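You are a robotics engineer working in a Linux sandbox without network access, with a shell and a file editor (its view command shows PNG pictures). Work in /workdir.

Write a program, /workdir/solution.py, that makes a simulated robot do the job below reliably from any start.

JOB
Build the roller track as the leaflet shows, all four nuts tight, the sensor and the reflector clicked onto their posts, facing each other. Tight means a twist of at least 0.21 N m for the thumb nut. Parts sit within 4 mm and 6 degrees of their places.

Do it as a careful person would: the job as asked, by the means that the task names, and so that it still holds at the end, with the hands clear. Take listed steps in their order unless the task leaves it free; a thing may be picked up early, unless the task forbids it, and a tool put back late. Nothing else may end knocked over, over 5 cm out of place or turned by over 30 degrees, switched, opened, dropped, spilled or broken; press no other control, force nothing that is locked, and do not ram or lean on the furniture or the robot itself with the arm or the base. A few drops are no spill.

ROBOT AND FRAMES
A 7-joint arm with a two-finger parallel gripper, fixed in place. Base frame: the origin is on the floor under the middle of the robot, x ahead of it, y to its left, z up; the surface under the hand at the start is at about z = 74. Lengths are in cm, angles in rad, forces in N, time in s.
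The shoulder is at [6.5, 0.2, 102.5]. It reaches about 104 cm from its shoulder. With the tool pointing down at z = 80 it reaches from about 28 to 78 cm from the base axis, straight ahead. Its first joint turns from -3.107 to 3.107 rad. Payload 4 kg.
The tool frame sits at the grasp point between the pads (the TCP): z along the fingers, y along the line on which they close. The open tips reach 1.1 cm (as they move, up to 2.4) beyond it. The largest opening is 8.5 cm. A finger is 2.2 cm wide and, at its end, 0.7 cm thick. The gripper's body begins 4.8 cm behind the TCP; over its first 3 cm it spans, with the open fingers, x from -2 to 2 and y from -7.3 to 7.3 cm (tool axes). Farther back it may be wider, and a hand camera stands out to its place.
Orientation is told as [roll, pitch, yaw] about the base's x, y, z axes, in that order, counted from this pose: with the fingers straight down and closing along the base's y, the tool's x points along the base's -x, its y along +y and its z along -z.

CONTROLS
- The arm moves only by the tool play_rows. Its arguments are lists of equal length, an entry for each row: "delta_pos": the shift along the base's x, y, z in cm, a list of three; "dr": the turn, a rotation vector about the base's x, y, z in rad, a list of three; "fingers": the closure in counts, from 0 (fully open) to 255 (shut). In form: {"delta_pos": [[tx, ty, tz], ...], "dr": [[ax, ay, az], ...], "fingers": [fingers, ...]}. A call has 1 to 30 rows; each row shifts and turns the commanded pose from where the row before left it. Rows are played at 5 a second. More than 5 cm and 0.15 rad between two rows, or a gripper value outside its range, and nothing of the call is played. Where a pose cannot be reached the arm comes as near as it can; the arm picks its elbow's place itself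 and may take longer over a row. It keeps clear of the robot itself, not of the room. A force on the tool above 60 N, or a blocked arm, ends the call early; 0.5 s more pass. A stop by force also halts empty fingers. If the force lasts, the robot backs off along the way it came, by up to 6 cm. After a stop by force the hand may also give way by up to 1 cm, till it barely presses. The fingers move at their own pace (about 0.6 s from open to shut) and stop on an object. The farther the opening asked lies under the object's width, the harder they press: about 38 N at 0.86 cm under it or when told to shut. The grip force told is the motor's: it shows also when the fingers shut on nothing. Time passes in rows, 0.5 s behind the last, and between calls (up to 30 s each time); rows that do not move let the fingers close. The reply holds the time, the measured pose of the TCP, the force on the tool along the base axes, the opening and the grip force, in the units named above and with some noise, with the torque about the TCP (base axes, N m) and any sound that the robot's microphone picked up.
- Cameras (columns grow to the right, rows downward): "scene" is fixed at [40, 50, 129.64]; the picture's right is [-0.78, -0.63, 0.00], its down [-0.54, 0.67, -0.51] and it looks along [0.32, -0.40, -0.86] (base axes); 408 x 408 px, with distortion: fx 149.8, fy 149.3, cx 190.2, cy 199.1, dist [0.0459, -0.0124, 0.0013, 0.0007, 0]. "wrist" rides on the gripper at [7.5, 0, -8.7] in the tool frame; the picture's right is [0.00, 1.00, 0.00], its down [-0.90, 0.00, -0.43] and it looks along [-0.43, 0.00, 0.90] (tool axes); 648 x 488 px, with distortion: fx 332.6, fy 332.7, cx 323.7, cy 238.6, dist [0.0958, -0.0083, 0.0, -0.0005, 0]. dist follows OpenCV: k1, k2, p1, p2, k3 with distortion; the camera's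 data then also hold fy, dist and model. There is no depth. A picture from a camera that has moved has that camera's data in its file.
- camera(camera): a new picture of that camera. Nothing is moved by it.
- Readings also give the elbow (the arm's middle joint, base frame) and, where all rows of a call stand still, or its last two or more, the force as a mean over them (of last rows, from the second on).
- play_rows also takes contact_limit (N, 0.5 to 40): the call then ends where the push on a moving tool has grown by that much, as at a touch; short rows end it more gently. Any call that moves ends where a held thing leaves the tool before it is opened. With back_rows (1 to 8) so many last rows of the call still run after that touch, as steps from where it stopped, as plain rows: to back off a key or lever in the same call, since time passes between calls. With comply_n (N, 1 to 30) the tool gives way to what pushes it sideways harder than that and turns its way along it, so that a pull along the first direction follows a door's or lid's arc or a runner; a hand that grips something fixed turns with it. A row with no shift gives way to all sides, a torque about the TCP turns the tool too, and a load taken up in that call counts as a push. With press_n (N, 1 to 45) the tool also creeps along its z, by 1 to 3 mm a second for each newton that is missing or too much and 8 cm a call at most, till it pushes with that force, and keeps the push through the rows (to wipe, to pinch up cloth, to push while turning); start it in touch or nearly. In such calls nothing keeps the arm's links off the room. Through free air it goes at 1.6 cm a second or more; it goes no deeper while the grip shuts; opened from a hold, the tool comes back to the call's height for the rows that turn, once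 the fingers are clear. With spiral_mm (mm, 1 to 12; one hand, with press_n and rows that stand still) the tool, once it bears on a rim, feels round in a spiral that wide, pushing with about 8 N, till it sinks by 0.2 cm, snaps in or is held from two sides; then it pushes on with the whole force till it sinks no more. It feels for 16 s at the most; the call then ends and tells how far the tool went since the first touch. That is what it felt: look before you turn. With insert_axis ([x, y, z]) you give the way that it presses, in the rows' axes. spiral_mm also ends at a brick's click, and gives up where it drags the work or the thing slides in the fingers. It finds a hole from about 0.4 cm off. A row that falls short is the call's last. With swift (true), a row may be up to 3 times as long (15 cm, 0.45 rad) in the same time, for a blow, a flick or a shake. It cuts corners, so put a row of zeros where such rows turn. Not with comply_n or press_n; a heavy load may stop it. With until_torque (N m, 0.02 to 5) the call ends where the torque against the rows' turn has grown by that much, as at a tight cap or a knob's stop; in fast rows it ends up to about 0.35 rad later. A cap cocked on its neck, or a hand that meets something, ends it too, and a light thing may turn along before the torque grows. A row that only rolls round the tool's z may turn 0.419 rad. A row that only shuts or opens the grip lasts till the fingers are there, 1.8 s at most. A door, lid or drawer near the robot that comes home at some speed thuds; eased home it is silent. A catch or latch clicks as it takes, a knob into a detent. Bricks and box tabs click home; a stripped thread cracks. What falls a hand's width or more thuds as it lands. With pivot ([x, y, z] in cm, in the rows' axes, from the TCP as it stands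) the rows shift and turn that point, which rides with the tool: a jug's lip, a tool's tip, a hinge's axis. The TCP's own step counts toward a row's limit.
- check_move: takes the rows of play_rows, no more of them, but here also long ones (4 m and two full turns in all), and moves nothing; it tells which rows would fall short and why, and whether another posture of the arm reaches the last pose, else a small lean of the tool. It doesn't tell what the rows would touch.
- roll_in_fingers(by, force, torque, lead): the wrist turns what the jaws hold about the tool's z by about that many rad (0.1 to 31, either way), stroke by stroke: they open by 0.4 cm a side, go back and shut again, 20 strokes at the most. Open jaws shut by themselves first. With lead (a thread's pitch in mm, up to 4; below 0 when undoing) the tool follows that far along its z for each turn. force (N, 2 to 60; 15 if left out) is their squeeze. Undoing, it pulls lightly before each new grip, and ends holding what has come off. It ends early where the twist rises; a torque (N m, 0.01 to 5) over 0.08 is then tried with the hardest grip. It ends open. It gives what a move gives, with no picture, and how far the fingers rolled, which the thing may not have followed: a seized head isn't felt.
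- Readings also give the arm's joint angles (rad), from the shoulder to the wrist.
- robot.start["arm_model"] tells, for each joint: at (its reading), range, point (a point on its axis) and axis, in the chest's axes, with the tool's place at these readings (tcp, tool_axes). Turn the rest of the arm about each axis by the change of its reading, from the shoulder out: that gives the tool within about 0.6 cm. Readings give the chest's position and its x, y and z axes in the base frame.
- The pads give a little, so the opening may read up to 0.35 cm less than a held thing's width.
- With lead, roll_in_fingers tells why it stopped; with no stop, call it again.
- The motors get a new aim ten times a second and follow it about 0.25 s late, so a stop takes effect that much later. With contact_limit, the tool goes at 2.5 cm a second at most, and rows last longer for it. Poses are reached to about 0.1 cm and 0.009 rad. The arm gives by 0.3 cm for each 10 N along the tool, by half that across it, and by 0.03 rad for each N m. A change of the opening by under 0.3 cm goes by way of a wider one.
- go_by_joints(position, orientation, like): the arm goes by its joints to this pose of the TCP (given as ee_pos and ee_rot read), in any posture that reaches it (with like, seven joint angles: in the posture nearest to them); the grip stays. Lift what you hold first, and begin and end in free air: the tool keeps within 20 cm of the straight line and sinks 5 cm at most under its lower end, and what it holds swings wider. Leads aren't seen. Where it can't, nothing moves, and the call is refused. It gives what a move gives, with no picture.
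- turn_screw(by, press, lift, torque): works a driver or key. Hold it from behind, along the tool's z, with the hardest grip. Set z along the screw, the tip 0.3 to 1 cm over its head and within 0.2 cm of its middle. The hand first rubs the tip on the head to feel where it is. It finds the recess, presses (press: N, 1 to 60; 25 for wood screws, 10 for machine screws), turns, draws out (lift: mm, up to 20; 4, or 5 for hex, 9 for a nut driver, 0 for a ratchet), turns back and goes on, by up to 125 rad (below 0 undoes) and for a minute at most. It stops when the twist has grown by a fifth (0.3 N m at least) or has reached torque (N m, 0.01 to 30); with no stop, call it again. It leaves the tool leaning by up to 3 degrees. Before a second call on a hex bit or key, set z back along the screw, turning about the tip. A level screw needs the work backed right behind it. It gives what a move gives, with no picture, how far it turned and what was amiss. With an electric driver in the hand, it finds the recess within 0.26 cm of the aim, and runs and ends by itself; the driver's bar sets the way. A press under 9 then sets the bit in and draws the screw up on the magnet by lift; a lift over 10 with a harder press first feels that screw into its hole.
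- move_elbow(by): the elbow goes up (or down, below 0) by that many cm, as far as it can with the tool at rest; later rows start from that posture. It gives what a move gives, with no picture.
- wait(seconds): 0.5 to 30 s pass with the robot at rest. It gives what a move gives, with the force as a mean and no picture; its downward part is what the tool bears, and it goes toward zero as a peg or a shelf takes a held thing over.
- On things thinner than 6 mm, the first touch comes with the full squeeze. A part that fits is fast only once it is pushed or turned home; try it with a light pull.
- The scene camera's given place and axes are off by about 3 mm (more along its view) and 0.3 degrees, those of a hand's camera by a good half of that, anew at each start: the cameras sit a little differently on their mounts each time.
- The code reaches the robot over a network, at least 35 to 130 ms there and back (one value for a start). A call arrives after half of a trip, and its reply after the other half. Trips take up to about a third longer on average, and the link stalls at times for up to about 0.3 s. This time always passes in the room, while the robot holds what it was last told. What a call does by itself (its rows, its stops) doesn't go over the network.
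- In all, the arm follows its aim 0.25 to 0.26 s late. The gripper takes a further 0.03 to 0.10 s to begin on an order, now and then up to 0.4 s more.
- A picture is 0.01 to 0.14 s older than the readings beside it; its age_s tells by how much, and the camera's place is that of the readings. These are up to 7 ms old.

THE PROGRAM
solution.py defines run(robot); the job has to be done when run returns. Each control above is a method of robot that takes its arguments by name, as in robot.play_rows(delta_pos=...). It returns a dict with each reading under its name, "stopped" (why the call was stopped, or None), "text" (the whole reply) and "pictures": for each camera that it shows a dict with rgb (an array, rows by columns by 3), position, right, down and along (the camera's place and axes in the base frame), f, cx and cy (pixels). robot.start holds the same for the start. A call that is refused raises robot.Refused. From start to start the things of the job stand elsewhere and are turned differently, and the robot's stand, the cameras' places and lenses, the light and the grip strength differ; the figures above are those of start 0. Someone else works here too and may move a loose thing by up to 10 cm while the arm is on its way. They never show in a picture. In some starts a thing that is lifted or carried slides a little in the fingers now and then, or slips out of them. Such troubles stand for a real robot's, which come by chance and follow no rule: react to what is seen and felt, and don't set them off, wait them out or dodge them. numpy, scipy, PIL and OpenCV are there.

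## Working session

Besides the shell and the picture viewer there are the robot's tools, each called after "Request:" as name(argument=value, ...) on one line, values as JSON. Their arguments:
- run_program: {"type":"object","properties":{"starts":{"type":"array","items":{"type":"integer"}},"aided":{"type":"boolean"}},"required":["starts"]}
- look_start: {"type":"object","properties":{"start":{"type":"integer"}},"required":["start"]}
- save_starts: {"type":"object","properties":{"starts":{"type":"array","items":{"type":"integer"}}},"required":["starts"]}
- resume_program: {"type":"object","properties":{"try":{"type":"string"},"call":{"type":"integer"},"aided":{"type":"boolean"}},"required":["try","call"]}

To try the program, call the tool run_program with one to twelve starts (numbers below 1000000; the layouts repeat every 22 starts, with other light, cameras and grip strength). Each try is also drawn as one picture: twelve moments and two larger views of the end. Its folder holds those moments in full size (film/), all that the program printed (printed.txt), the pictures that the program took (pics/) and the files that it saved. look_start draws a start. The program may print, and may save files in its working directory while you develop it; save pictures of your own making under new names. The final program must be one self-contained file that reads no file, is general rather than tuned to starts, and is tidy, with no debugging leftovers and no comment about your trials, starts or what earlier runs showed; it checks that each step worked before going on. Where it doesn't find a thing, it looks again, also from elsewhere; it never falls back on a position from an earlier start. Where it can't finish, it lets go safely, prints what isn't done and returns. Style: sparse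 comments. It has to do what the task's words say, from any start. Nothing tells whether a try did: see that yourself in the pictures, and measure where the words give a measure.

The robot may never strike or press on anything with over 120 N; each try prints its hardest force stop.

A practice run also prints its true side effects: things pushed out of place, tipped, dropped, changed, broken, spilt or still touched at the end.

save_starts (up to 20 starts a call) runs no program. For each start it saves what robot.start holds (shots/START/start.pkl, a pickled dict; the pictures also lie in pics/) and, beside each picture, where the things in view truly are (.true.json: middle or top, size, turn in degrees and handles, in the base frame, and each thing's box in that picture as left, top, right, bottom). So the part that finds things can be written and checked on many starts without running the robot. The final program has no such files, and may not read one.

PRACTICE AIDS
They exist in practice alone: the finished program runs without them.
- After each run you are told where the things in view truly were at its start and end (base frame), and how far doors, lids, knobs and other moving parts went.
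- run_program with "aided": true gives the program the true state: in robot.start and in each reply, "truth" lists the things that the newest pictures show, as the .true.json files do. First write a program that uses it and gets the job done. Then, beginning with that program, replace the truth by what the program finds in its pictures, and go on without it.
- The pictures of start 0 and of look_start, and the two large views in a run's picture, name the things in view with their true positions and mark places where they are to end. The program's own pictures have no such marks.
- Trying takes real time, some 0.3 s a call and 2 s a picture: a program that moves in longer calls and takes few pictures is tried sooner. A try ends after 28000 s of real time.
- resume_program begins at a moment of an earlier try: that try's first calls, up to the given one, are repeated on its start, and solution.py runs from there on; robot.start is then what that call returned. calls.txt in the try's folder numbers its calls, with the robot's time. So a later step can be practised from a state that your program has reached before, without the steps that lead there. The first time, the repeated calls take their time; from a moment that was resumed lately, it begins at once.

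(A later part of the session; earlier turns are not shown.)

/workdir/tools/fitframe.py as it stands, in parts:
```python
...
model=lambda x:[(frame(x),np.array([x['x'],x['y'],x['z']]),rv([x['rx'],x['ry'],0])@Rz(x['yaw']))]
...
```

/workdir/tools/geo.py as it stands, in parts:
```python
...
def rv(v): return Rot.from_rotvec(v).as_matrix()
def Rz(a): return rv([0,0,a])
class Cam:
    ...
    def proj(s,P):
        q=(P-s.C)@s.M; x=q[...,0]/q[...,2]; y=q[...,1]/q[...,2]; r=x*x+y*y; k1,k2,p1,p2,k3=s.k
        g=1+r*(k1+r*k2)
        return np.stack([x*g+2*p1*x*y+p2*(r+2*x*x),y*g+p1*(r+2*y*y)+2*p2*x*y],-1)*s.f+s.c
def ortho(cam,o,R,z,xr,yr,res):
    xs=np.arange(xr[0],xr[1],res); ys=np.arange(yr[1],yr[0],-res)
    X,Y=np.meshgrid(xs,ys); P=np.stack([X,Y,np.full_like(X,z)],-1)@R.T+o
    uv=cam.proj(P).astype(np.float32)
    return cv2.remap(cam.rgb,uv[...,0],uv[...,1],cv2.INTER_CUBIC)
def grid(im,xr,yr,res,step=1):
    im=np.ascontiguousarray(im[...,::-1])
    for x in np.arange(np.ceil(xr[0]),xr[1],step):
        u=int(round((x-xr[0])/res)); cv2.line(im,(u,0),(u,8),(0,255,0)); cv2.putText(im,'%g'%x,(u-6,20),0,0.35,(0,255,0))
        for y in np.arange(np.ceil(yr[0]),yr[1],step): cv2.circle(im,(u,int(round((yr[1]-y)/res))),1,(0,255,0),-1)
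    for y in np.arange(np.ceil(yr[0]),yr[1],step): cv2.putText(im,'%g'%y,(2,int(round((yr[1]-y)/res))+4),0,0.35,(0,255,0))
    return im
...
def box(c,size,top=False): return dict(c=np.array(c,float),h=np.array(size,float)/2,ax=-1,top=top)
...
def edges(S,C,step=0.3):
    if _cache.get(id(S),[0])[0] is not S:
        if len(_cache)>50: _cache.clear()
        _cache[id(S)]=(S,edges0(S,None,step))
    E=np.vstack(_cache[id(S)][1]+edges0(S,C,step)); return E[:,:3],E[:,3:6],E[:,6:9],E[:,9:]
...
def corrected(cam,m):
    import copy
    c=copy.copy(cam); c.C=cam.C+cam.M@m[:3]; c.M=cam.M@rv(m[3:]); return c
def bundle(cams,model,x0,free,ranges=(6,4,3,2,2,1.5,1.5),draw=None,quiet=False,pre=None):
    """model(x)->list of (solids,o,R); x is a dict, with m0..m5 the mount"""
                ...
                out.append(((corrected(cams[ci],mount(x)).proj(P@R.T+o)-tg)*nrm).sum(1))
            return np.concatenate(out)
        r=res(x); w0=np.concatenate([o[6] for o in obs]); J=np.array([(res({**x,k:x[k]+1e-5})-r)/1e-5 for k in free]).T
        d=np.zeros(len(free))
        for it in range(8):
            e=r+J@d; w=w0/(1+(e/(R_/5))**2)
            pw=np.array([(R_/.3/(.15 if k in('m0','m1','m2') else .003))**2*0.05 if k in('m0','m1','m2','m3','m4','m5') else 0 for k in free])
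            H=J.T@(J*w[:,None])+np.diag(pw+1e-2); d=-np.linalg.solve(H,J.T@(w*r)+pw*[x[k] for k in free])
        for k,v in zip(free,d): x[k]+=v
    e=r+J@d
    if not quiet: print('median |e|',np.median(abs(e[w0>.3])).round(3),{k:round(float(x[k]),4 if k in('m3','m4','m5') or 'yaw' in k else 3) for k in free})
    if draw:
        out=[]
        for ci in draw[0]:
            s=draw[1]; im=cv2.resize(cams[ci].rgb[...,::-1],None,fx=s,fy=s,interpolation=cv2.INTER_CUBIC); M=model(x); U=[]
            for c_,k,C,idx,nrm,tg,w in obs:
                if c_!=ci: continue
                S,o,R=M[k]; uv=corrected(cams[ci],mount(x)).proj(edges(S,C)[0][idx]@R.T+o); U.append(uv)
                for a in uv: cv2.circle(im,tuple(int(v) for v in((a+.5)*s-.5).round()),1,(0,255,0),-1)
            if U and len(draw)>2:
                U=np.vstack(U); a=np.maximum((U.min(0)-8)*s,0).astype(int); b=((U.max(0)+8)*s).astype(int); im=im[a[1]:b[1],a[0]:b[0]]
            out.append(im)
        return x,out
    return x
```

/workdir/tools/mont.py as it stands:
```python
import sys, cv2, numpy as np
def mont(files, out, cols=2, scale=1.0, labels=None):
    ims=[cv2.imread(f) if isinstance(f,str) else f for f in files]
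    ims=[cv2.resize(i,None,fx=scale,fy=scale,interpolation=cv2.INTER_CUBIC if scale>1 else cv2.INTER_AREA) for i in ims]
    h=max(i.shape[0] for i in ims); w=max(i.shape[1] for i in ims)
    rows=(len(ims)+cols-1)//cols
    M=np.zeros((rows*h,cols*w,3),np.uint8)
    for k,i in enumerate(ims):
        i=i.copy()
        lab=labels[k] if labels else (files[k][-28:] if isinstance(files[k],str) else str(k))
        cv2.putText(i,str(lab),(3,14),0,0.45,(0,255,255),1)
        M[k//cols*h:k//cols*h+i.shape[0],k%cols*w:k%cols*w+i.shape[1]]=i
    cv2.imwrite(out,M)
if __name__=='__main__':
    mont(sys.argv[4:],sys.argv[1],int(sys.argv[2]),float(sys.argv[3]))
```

View /workdir/view/a.png

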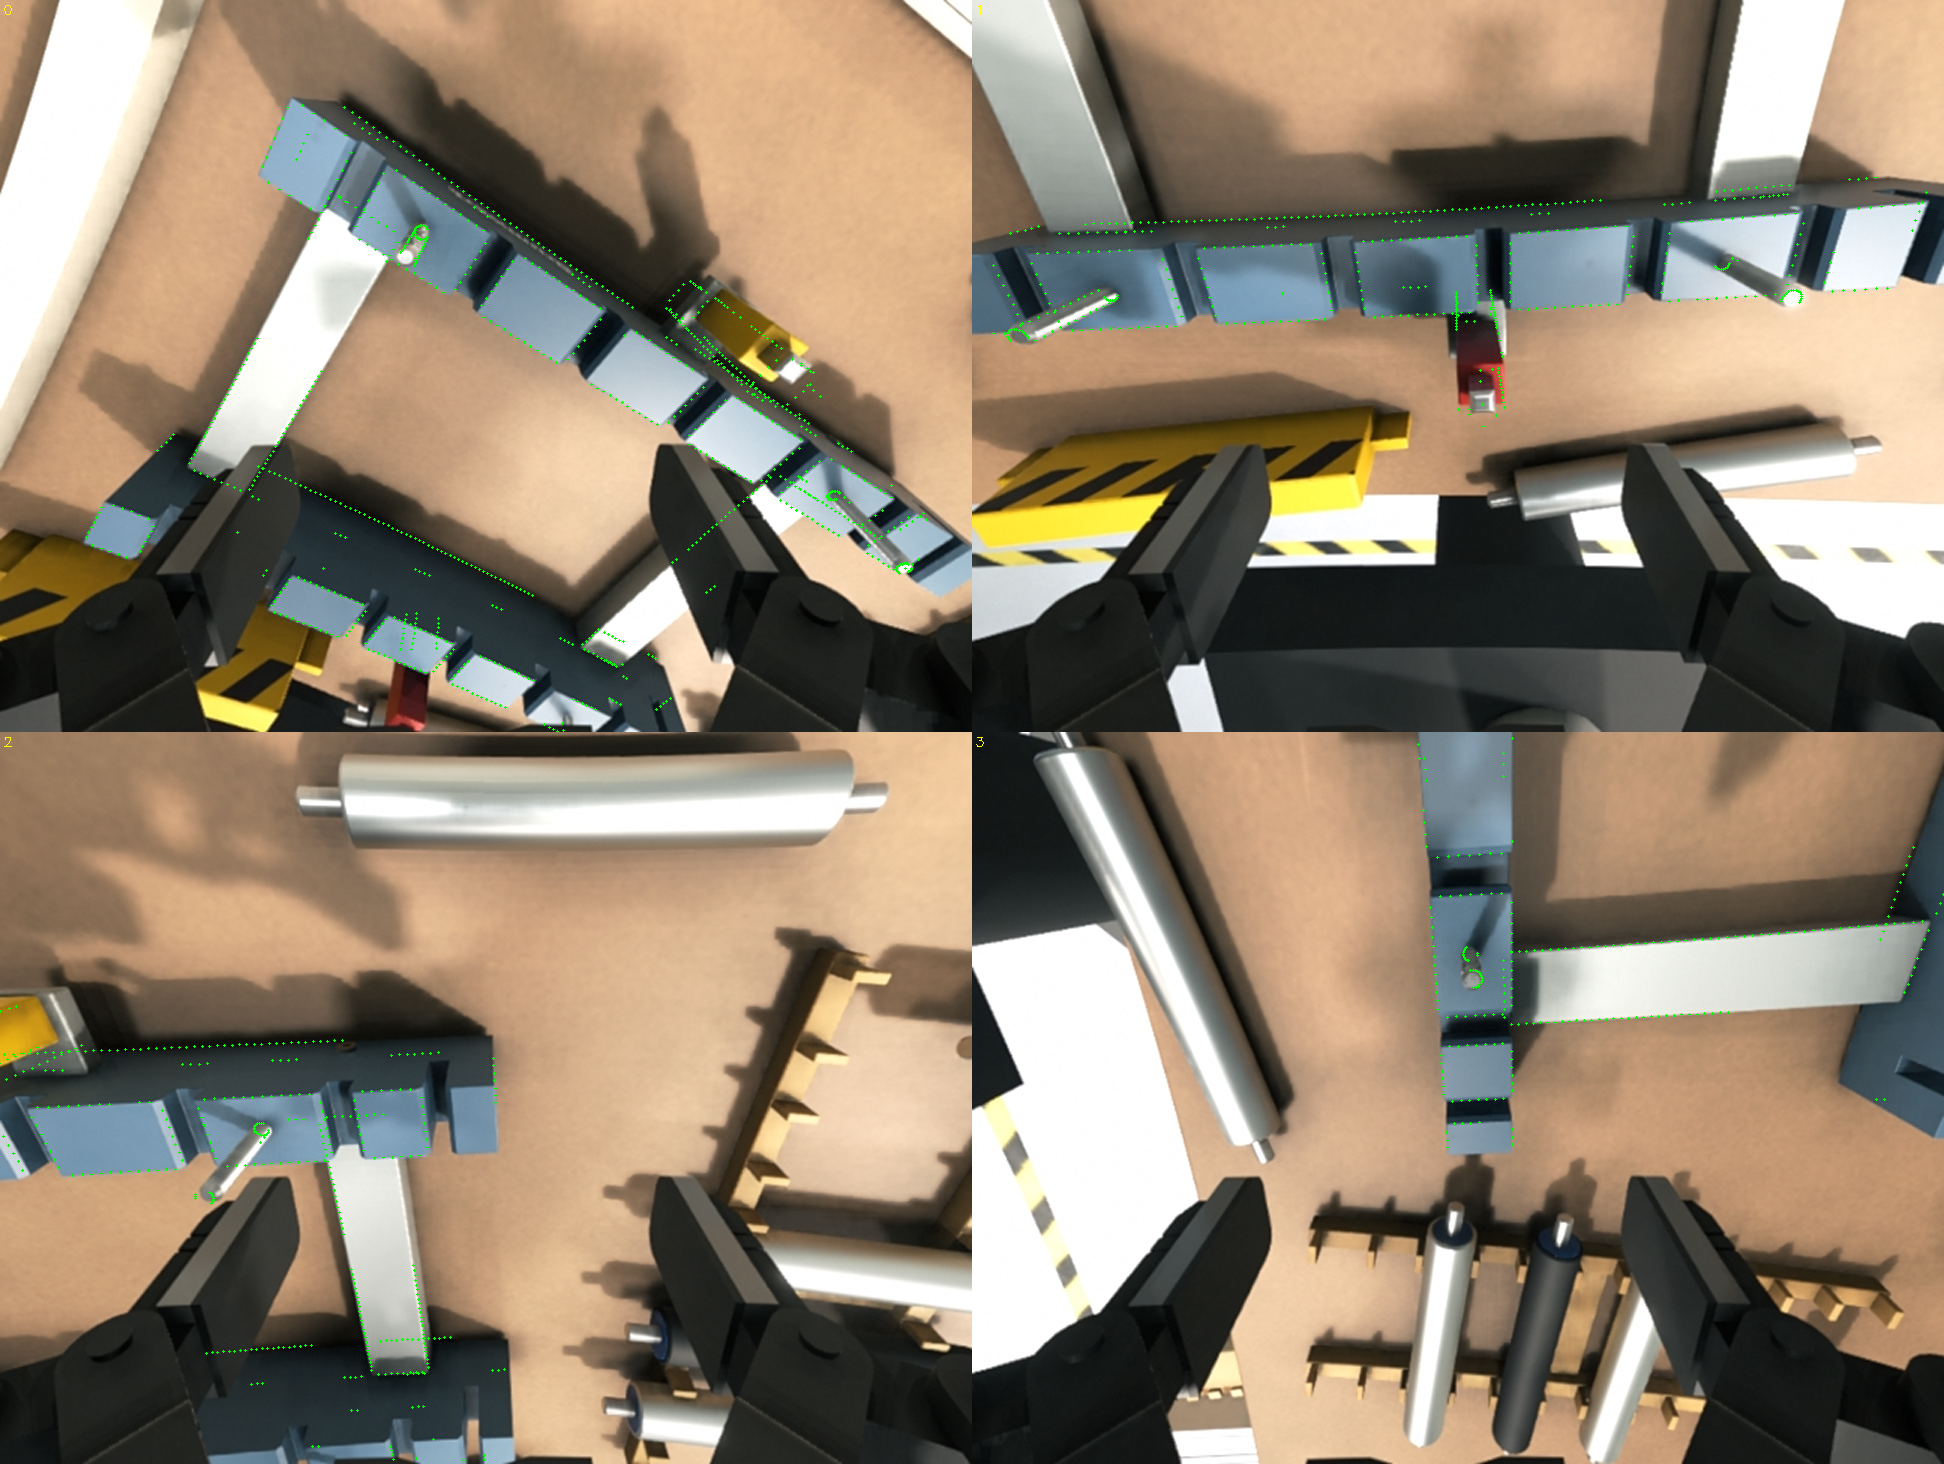

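```bash
cd /workdir; python3 - <<'E'
s=open('tools/geo.py').read()
s=s.replace("""        for k,v in zip(free,d): x[k]+=v
""","""        xl=dict(x)
        for k,v in zip(free,d): x[k]+=v
""").replace("M=model(x); U=[]","M=model(xl); U=[]").replace("corrected(cams[ci],mount(x)).proj(edges(S,C)[0][idx]@R.T+o); U","corrected(cams[ci],mount(xl)).proj(edges(S,C)[0][idx]@R.T+o); U")
s=s.replace("b=((U.max(0)+8)*s).astype(int); im=im[a[1]:b[1],a[0]:b[0]]","b=((U.max(0)+8)*s).astype(int); im=im[a[1]:b[1],a[0]:b[0]][:draw[2],:draw[2]]")
open('tools/geo.py','w').write(s)
E
cat > tools/fitparts.py <<'E'
import sys; sys.path.insert(0,'tools')
from fitframe import *
run='006_start0'
S=pickle.load(open(f'runs/{run}/shots.pkl','rb'))+pickle.load(open(f'runs/005_start0/shots.pkl','rb'))
C=[Cam(s['pictures']['wrist']) for s in S]
X=pickle.load(open(f'runs/{run}/x.pkl','rb'))
def sat(a):
    b=np.clip(((a[...,0]-a[...,2])/(a[...,0]+10)-.45)*4,0,1)*100
    return np.dstack([b,b,b]).astype(np.float32)
def near(pt,d=45): return [c for c in C if np.linalg.norm(c.C-pt)<d and ((pt-c.C)@c.M)[2]>5 and (abs(c.proj(np.array(pt,float))-[324,170])<[290,150]).all()]
def posts(x,s):
    return [box([x['px'],s*x['py'],(x['ph']+1.5)/2],[x['pw'],x['pw2'],x['ph']-1.5]),box([x['px'],s*x['py'],(x['ph']+x['gh'])/2],[x['gw'],x['gw'],x['gh']-x['ph']])]
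if __name__=='__main__':
  out=[]
  for s in(-1,1):
    x={**X,'ph':7,'gh':8,'py':12.1,'pw':1.5,'pw2':1.5}
    R=rv([x['rx'],x['ry'],0])@Rz(x['yaw']); o=np.array([x['x'],x['y'],x['z']])
    cs=near(o+R@[0,s*12,7]); print(len(cs))
    x=bundle(cs,lambda x:[(posts(x,s)[:1],o,R)],x,['px','py','ph'],(10,8,6,4,3,2),pre=sat)
    x['gh']=x['ph']+1
    x=bundle(cs,lambda x:[(posts(x,s),o,R)],x,['gh'],(5,4,3))
    cs.sort(key=lambda c:np.linalg.norm(c.C-o-R@[0,s*12,7]))
    x,ims=bundle(cs,lambda x:[(posts(x,s),o,R)],x,['px','py','ph','pw','pw2','gw','gh'],(3,2,2,1.5),draw=(range(5),3.5,380)); out+=ims
  mont(out,'view/a.png',5)
E
time python3 tools/fitparts.py
```

```text
19
median |e| 0.539 {'px': 0.262, 'py': 12.41, 'ph': 6.428}
median |e| 0.434 {'gh': 7.662}
median |e| 0.28 {'px': 0.263, 'py': 12.399, 'ph': 6.555, 'pw': 1.522, 'pw2': 1.539, 'gw': 0.785, 'gh': 7.646}
17
median |e| 0.657 {'px': 0.271, 'py': 12.427, 'ph': 6.635}
median |e| 0.528 {'gh': 7.704}
median |e| 0.366 {'px': 0.281, 'py': 12.41, 'ph': 6.487, 'pw': 1.542, 'pw2': 1.574, 'gw': 0.776, 'gh': 7.696}
real	0m3.372s
user	0m3.191s
sys	0m0.499s
```

View /workdir/view/a.png

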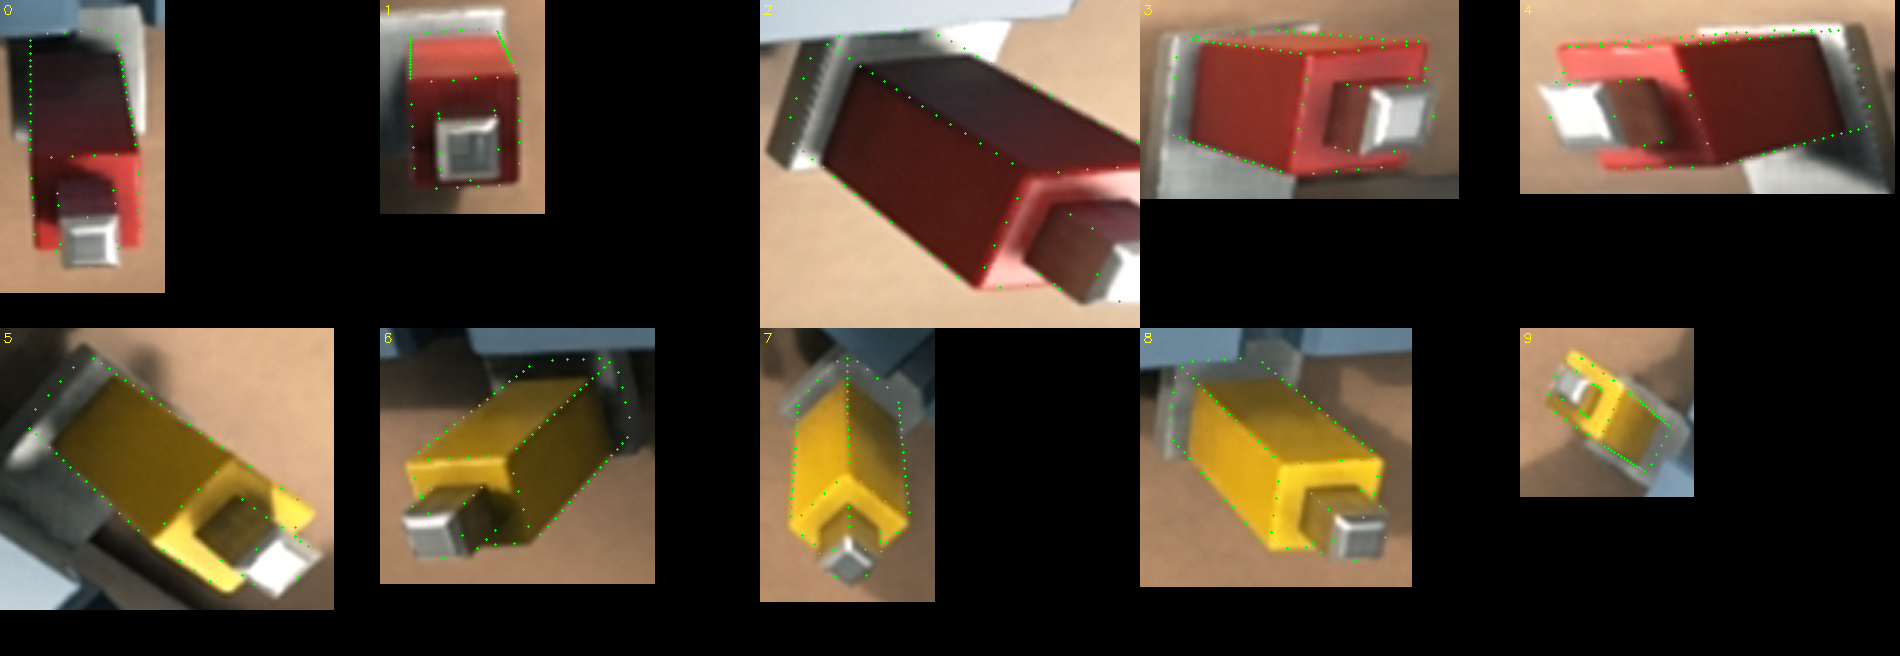

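```bash
cd /workdir; cat > tools/fitparts2.py <<'E'
import sys; sys.path.insert(0,'tools')
from fitparts import *
M={k:X[k] for k in('m0','m1','m2','m3','m4','m5')}
out=[]
def do(name,shape,x,pose,dims,pre=None,n=4,sc=3.5,lim=420,d=40,first=(8,6,4,3)):
    x={**M,'z':74,**x}; print(name)
    md=lambda x:[(shape(x),np.array([x['x'],x['y'],x['z']]),Rz(x['yaw']))]
    pt=np.array([x['x'],x['y'],76]); cs=near(pt,d); cs.sort(key=lambda c:np.linalg.norm(c.C-pt))
    x=bundle(cs,md,x,pose,first,pre=pre,quiet=True)
    x,ims=bundle(cs,md,x,pose+dims,(4,3,2,2,1.5),draw=(range(min(n,len(cs))),sc,lim)); out.extend(ims); return x
rad=np.radians; P=['x','y','yaw']
do('roller',lambda x:[cyl([0,0,0],x['d'],x['l'],0),cyl([0,0,0],x['ad'],x['al'],0)],dict(x=70.2,y=-12.4,z=75.25,yaw=rad(-91),d=2.5,l=15,ad=.8,al=18.2),P,['d','l','ad','al','z'],n=1,sc=2)
do('brake',lambda x:[cyl([0,0,0],x['d'],x['l'],0),cyl([0,0,0],x['ad'],x['al'],0)],dict(x=46.4,y=-25.2,z=76.4,yaw=rad(-97),d=2.5,l=15,ad=.8,al=18.2),P,['d','l','ad','al','z'],n=1,sc=2)
rail=lambda x:[box([0,0,x['h']/2],[x['l'],x['w'],x['h']]),cyl([x['h0'],0,x['h']/2],x['hd'],x['h'],2,True),cyl([x['h1'],0,x['h']/2],x['hd'],x['h'],2,True)]
do('rail',rail,dict(x=49.5,y=29.4,yaw=0,l=29,w=2.4,h=2.2,h0=-10,h1=10,hd=.75),P,['l','w','h','h0','h1','hd'],n=1,sc=2)
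do('rail',rail,dict(x=59.2,y=39.0,yaw=rad(-5),l=29,w=2.4,h=2.2,h0=-10,h1=10,hd=.75),P,['l','w','h','h0','h1','hd'],n=1,sc=2)
stop=lambda x:[box([0,0,x['h']/2],[x['l'],x['w'],x['h']]),box([0,0,(x['t0']+x['t1'])/2],[x['tl'],x['tw'],x['t1']-x['t0']])]
do('stop',stop,dict(x=32.3,y=17.2,yaw=rad(96),l=15,w=1.8,h=5.5,tl=18.4,tw=.7,t0=0.5,t1=2.5),P,['l','w','h','tl','tw','t0','t1'],pre=sat,n=6,sc=1.6)
nut=lambda x:[cyl([0,0,x['h']/2],x['d'],x['h'],2),cyl([0,0,x['bh']/2],x['bd'],x['bh'],2),cyl([0,0,x['bh']/2],x['hd'],x['bh'],2,True)]
do('nut',nut,dict(x=45.1,y=54,yaw=0,d=2.8,h=1.7,bh=1.75,bd=1.5,hd=.6),['x','y'],['d','h','bh','bd','hd'],n=3,sc=5)
do('nut',nut,dict(x=56.8,y=46.7,yaw=0,d=2.8,h=1.7,bh=1.75,bd=1.5,hd=.6),['x','y'],['d','h','bh','bd','hd'],n=2,sc=5)
sens=lambda x:[box([0,0,x['h']/2],[x['l'],x['w'],x['h']]),cyl([0,x['w']/2+x['pl']/2,x['pz']],x['pd'],x['pl'],1),cyl([x['lx'],x['ly'],x['h']/2],x['ld'],x['h'],2,True)]
do('sensor',sens,dict(x=34,y=38.0,yaw=rad(-78),l=3,w=2.2,h=4.2,pl=.7,pd=.7,pz=3,lx=.7,ly=-.4,ld=.4),P,['l','w','h','pl','pd','pz','lx','ly','ld'],pre=None,n=6,sc=4)
do('refl',lambda x:[box([0,0,x['h']/2],[x['l'],x['w'],x['h']])],dict(x=37.5,y=47.5,yaw=rad(155),l=3.6,w=1.8,h=4.2),P,['l','w','h'],pre=sat,n=3,sc=4)
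mont(out,'view/a.png',5,0.9)
E
time python3 tools/fitparts2.py
```

```text
roller
median |e| 0.265 {'x': 70.129, 'y': -12.542, 'yaw': -1.5793, 'd': 2.484, 'l': 15.168, 'ad': 0.803, 'al': 18.323, 'z': 75.076}
brake
median |e| 0.16 {'x': 46.342, 'y': -25.126, 'yaw': -1.6924, 'd': 2.469, 'l': 14.922, 'ad': 0.774, 'al': 18.102, 'z': 76.236}
rail
median |e| 0.168 {'x': 49.453, 'y': 29.458, 'yaw': 0.0077, 'l': 28.995, 'w': 2.429, 'h': 1.983, 'h0': -9.997, 'h1': 9.944, 'hd': 0.78}
rail
median |e| 0.19 {'x': 59.107, 'y': 39.061, 'yaw': -0.0846, 'l': 28.849, 'w': 2.44, 'h': 2.034, 'h0': -9.896, 'h1': 10.034, 'hd': 0.781}
stop
median |e| 0.349 {'x': 32.223, 'y': 17.289, 'yaw': 1.6779, 'l': 14.885, 'w': 1.756, 'h': 5.203, 'tl': 18.283, 'tw': 0.557, 't0': -0.147, 't1': 2.18}
nut
median |e| 0.241 {'x': 44.992, 'y': 54.043, 'd': 2.721, 'h': 1.397, 'bh': 1.558, 'bd': 1.587, 'hd': 0.646}
nut
median |e| 0.159 {'x': 56.707, 'y': 46.95, 'd': 2.741, 'h': 0.989, 'bh': 1.146, 'bd': 1.63, 'hd': 0.673}
sensor
median |e| 0.298 {'x': 33.884, 'y': 37.98, 'yaw': -1.3655, 'l': 2.95, 'w': 2.14, 'h': 3.992, 'pl': 0.701, 'pd': 0.01, 'pz': 2.768, 'lx': 0.578, 'ly': -0.181, 'ld': -0.0}
refl
median |e| 0.261 {'x': 37.43, 'y': 47.52, 'yaw': 2.715, 'l': 3.531, 'w': 1.76, 'h': 3.966}
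real	0m5.573s
user	0m5.565s
sys	0m0.523s
```

View /workdir/view/a.png

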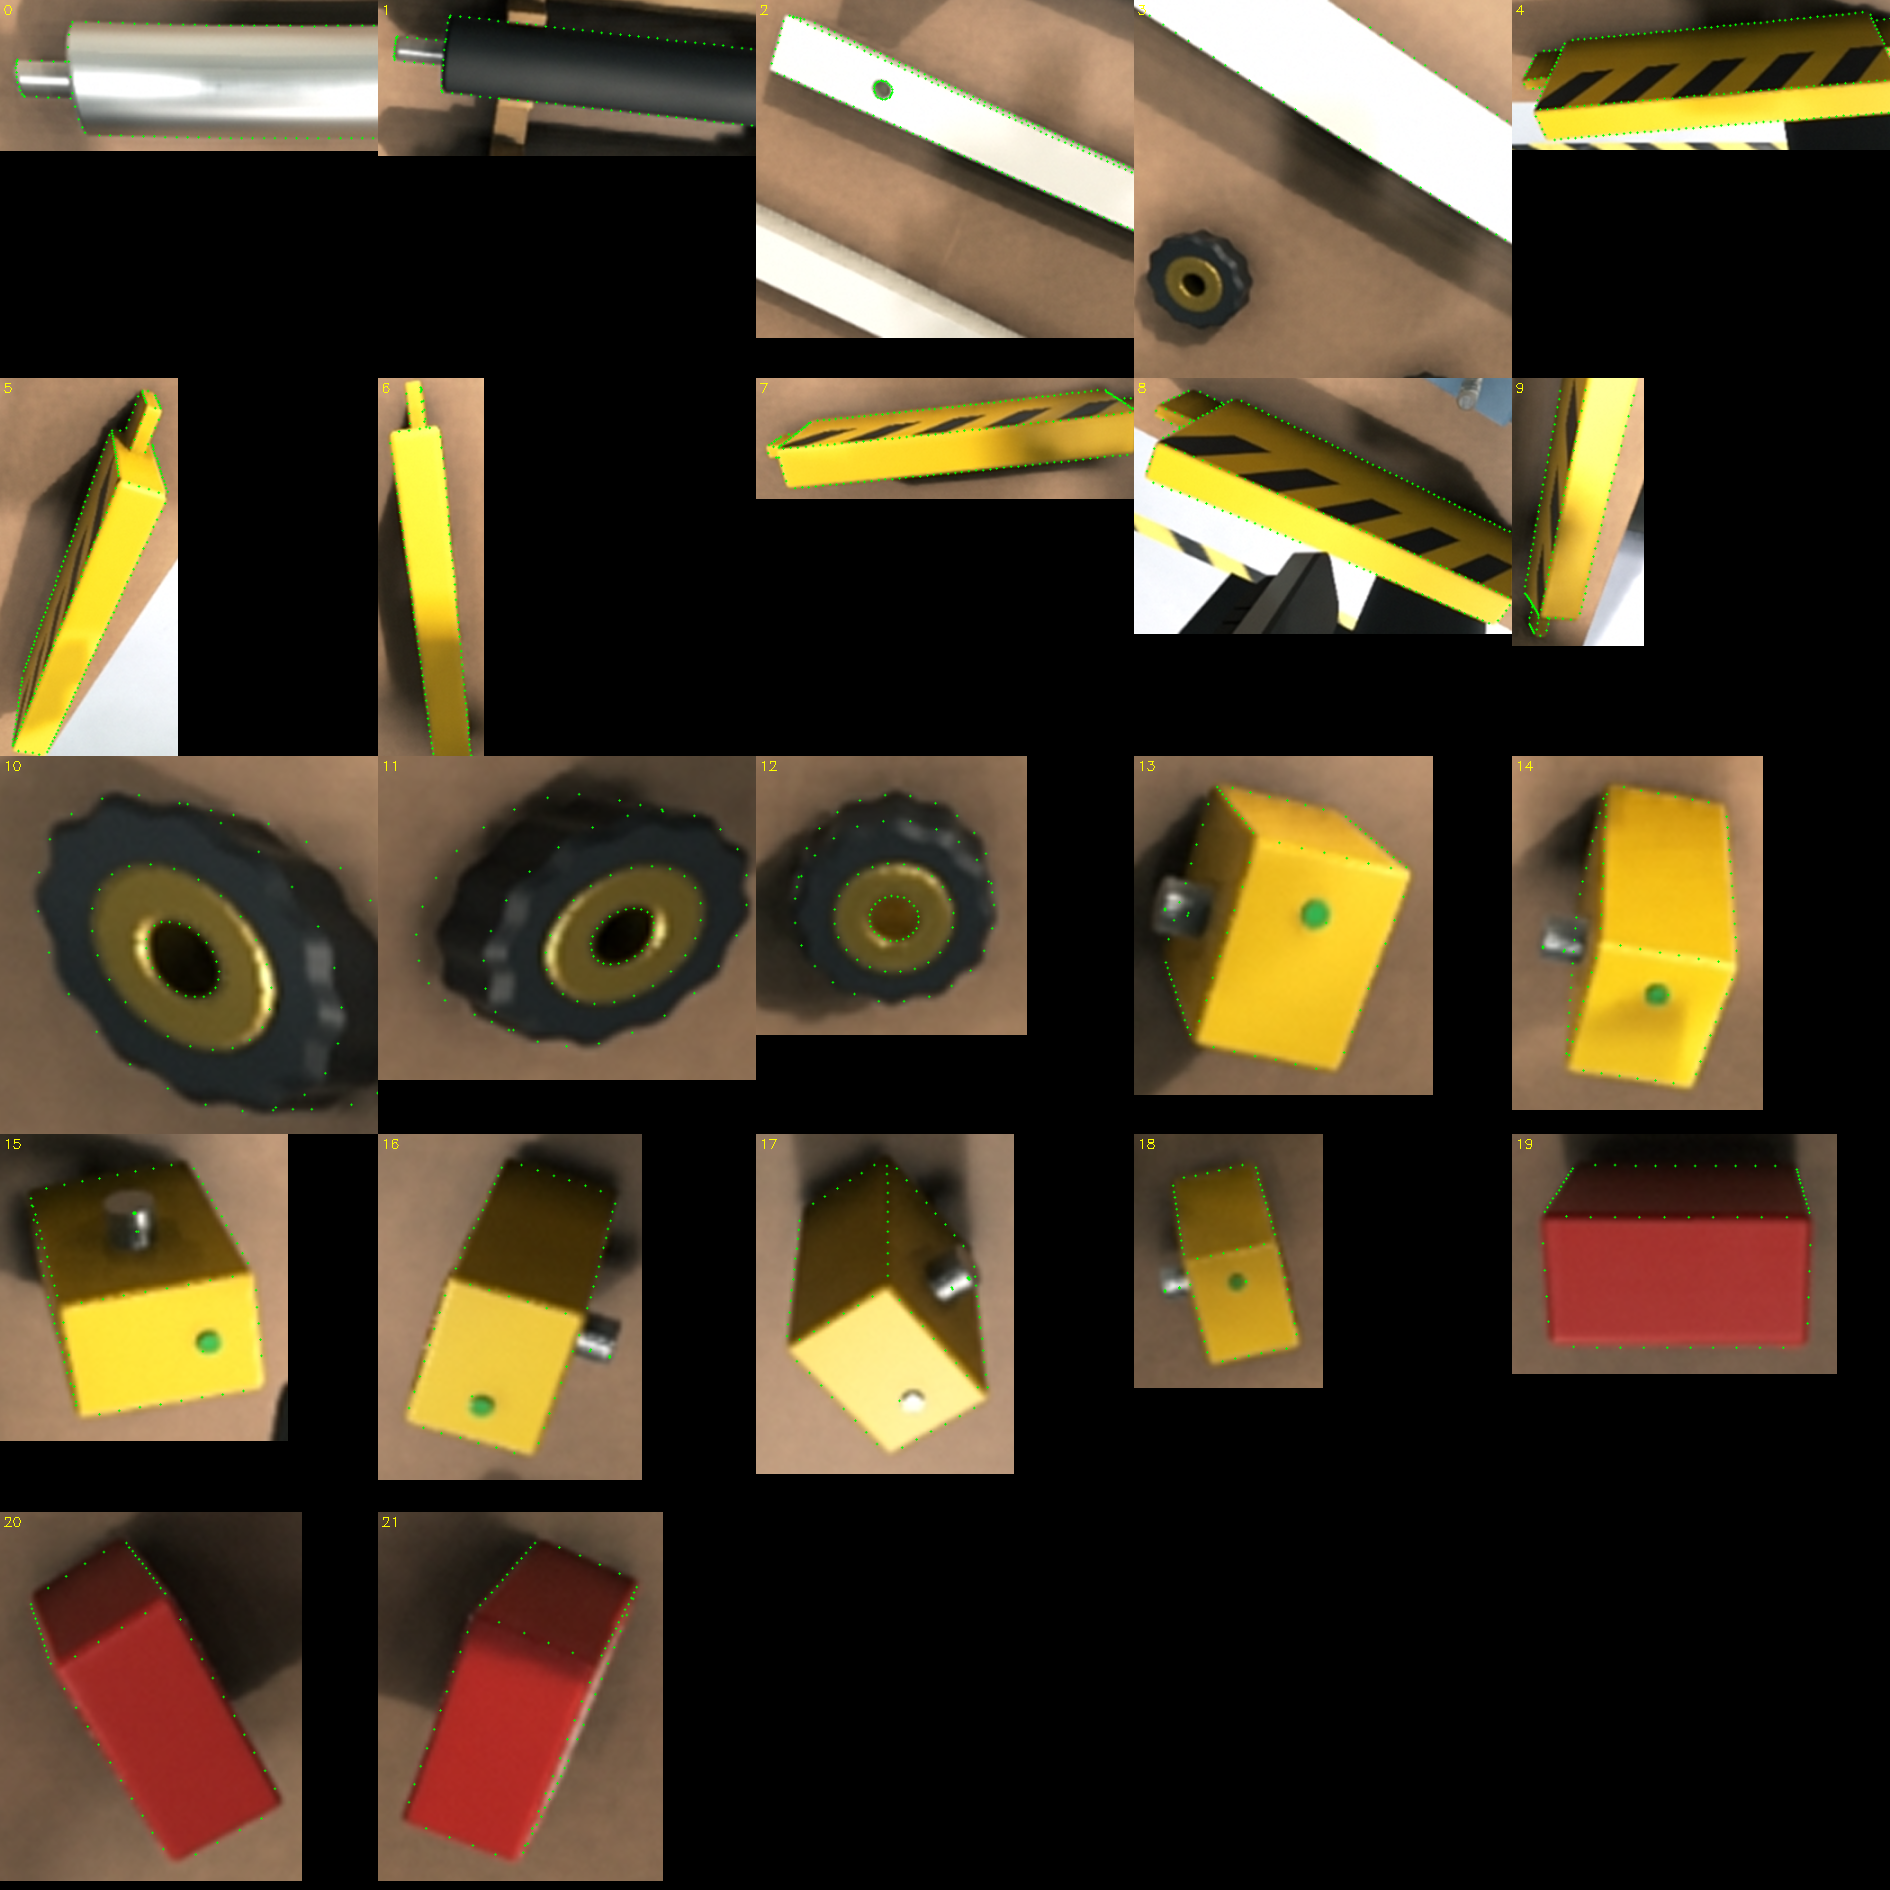

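```bash
cd /workdir; cat > tools/fitframe2.py <<'E'
import sys; sys.path.insert(0,'tools')
from fitframe import *
N=dict(s0=-12.5,pitch=5,mouth=1.1,ss=15.75,smouth=1.0,e0=-15.1,e1=17.7,by=9.0,bw=2.6,H=5.35,st0=-10,st1=10,sty=9.0,sth=8.9,std=0.58,px=1.88,py=12.4,ph=6.75,pw=1.56,pw2=1.56,gh=7.85,gw=.8,c0=-12.1,c1=11.9,ch=2.15,cw=3,rx=0,ry=0)
for runs in (('006_start0','005_start0'),('006_start22',)):
    S=sum([pickle.load(open(f'runs/{r}/shots.pkl','rb')) for r in runs],[])
    C=[Cam(s['pictures']['wrist']) for s in S]
    C=C[:15]+C[21:24]+C[24:26]+C[30:38]
    x={**x0,**N,'x':51.0-0.09,'y':5.98+1.62,'yaw':-1.516}
    pose=['x','y','yaw','m0','m1','m2','m3','m4','m5']
    x=bundle(C,model,x,pose,(12,8,5,3),pre=blue,quiet=True)
    x=bundle(C,model,x,pose,(5,3,2,1.5))
    bundle(C,model,x,pose+['z','rx','ry'],(3,2,1.5))
    bundle(C,model,x,pose+['H','sth','ph','gh','ch','c0','c1','st0','st1','px','ss','e0','e1','std'],(3,2,2,1.5))
    for i,c in enumerate(C):
        y=bundle([c],model,x,['x','y','z','yaw'],(4,3,2,1.5),quiet=True)
        print(i,c.C.round(0),np.round([y[k]-x[k] for k in('x','y','z')],2),round(y['yaw']-x['yaw'],4),end=' | ' if i%2==0 else '\n')
E
time python3 tools/fitframe2.py
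```

```text
median |e| 0.303 {'x': 50.936, 'y': 7.602, 'yaw': -1.5161, 'm0': 0.285, 'm1': -0.236, 'm2': -0.049, 'm3': -0.0035, 'm4': 0.0004, 'm5': 0.0017}
median |e| 0.305 {'x': 50.939, 'y': 7.601, 'yaw': -1.5161, 'm0': 0.285, 'm1': -0.259, 'm2': -0.015, 'm3': -0.0038, 'm4': 0.0004, 'm5': 0.0017, 'z': 73.962, 'rx': -0.0, 'ry': -0.001}
median |e| 0.269 {'x': 50.938, 'y': 7.604, 'yaw': -1.5162, 'm0': 0.279, 'm1': -0.383, 'm2': 0.178, 'm3': -0.0053, 'm4': 0.0006, 'm5': 0.0016, 'H': 5.107, 'sth': 8.753, 'ph': 6.473, 'gh': 7.606, 'ch': 1.897, 'c0': -12.089, 'c1': 11.901, 'st0': -10.018, 'st1': 9.868, 'px': 1.888, 'ss': 15.756, 'e0': -15.088, 'e1': 17.681, 'std': 0.466}
0 [ 51.   6. 116.] [-0.02  0.01 -0.01] 0.0002 | 1 [ 51.   6. 116.] [ 0.01 -0.01 -0.01] 0.0002
2 [ 51.   6. 116.] [-0.01 -0.   -0.01] 0.0 | 3 [ 51.   6. 116.] [-0.02  0.01 -0.01] -0.0001
4 [ 51.   6. 116.] [-0.03  0.   -0.04] 0.0003 | 5 [ 51.   6. 116.] [-0.01  0.01 -0.01] 0.0001
6 [ 51.   6. 116.] [-0.02  0.02  0.02] -0.0003 | 7 [42.  0. 96.] [ 0.01 -0.01 -0.06] 0.0007
8 [45. 19. 96.] [ 0.   -0.01  0.01] 0.0004 | 9 [63. 19. 96.] [ 0.02 -0.01  0.02] -0.0
10 [60.  0. 97.] [0.04 0.01 0.03] -0.001 | 11 [69. -9. 94.] [-0.   -0.01  0.04] 0.0003
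12 [51. -9. 94.] [-0.02 -0.   -0.07] -0.0005 | 13 [47.  6. 96.] [-0.01 -0.02 -0.03] 0.0002
14 [ 55. -20.  94.] [ 0.06 -0.06  0.08] 0.0011 | 15 [ 51.  26. 104.] [ 0.02  0.01 -0.01] 0.0003
16 [45. 17. 95.] [ 0.02 -0.03  0.03] 0.0002 | 17 [38.  5. 94.] [ 0.04  0.02 -0.06] -0.0002
18 [ 47.   6. 116.] [-0.02 -0.01 -0.02] 0.0001 | 19 [ 49.   4. 116.] [-0.02  0.02 -0.01] 0.0
20 [ 48.   6. 116.] [-0.    0.01 -0.02] -0.0 | 21 [ 48.   8. 116.] [-0.02  0.   -0.01] -0.0003
22 [37. -4. 98.] [ 0.   -0.    0.01] -0.0006 | 23 [37. 16. 99.] [ 0.01 -0.   -0.02] 0.0
24 [55. 16. 98.] [ 0.02 -0.    0.04] -0.0004 | 25 [55. -3. 98.] [ 0.03 -0.   -0.1 ] -0.0001
26 [56. -2. 99.] [ 0.02 -0.01  0.01] -0.0004 | 27 [40.  2. 98.] [ 0.02 -0.02 -0.02] -0.0002
median |e| 0.321 {'x': 50.982, 'y': 7.553, 'yaw': -1.5157, 'm0': 0.014, 'm1': -0.09, 'm2': -0.188, 'm3': -0.0041, 'm4': 0.0005, 'm5': -0.0027}
median |e| 0.32 {'x': 50.987, 'y': 7.552, 'yaw': -1.5156, 'm0': 0.012, 'm1': -0.087, 'm2': -0.188, 'm3': -0.004, 'm4': 0.0006, 'm5': -0.0027, 'z': 74.004, 'rx': -0.001, 'ry': -0.001}
median |e| 0.312 {'x': 50.983, 'y': 7.555, 'yaw': -1.5158, 'm0': 0.014, 'm1': -0.167, 'm2': -0.091, 'm3': -0.0053, 'm4': 0.0006, 'm5': -0.0027, 'H': 5.251, 'sth': 8.85, 'ph': 6.617, 'gh': 7.73, 'ch': 2.001, 'c0': -12.103, 'c1': 11.901, 'st0': -10.037, 'st1': 9.879, 'px': 1.891, 'ss': 15.746, 'e0': -15.073, 'e1': 17.674, 'std': 0.457}
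0 [ 51.   6. 116.] [ 0.03  0.01 -0.01] 0.0001 | 1 [ 51.   6. 116.] [-0.   -0.02 -0.03] -0.0001
2 [ 51.   6. 116.] [ 0.02  0.01 -0.01] -0.0 | 3 [ 51.   6. 116.] [-0.02  0.02 -0.01] -0.0
4 [ 51.   6. 116.] [ 0.01 -0.01 -0.04] -0.0004 | 5 [ 51.   6. 116.] [ 0.01 -0.01 -0.02] 0.0002
6 [ 51.   6. 116.] [-0.02 -0.    0.02] 0.0001 | 7 [42.  0. 96.] [-0.02  0.05  0.06] 0.0011
8 [45. 19. 96.] [0.01 0.   0.02] -0.0002 | 9 [64. 19. 96.] [-0.01 -0.01  0.  ] -0.0004
10 [60.  0. 96.] [ 0.01  0.01 -0.04] 0.0003 | 11 [69. -9. 94.] [-0.02  0.01  0.  ] 0.0011
12 [51. -9. 94.] [-0.03  0.01 -0.02] 0.0002 | 13 [46.  6. 95.] [-0.04  0.   -0.06] 0.0007
14 [ 54. -20.  94.] [ 0.12 -0.11  0.09] -0.0028 | 15 [ 51.  26. 104.] [-0.   -0.02 -0.03] 0.0002
16 [45. 17. 95.] [ 0.01 -0.   -0.  ] 0.0002 | 17 [38.  5. 95.] [-0.02 -0.01 -0.01] -0.0017
real	1m20.377s
user	1m20.106s
sys	0m0.464s
```

```bash
cd /workdir; python3 - <<'E'
import sys; sys.path.insert(0,'tools')
from fitframe import *
S=pickle.load(open('runs/006_start0/shots.pkl','rb'))+pickle.load(open('runs/005_start0/shots.pkl','rb'))
C=[corrected(Cam(s['pictures']['wrist']),np.array([.28,-.27,0,-.004,.0005,.0017])) for s in S]
R=Rz(-1.5161); o=np.array([50.937,7.602,74])+R@[-.1,0,0]
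ims=[]
def face(c,y,xr,zr,res):
    Q=R@np.array([[1,0,0],[0,0,-1],[0,1,0.]]); return grid(ortho(c,o,Q,-y,xr,zr,res),xr,zr,res)
ims.append(face(C[11],10.3,(6,18.5),(1,6.5),0.0135))
ims.append(face(C[12],-7.7,(6,18.5),(1,6.5),0.0135))
ims.append(face(C[11],-7.7,(6,18.5),(1,6.5),0.0135))
ims.append(face(C[24+8],7.7,(6,18.5),(1,6.5),0.0135))
for c,y in((11,9),(12,-9),(7,-9),(10,9)): ims.append(grid(ortho(C[c],o,R,5.3,(6,18.5),(y-2,y+2),0.0135),(6,18.5),(y-2,y+2),0.0135))
mont(ims,'view/a.png',2)
E
```

```text
(no output)
```

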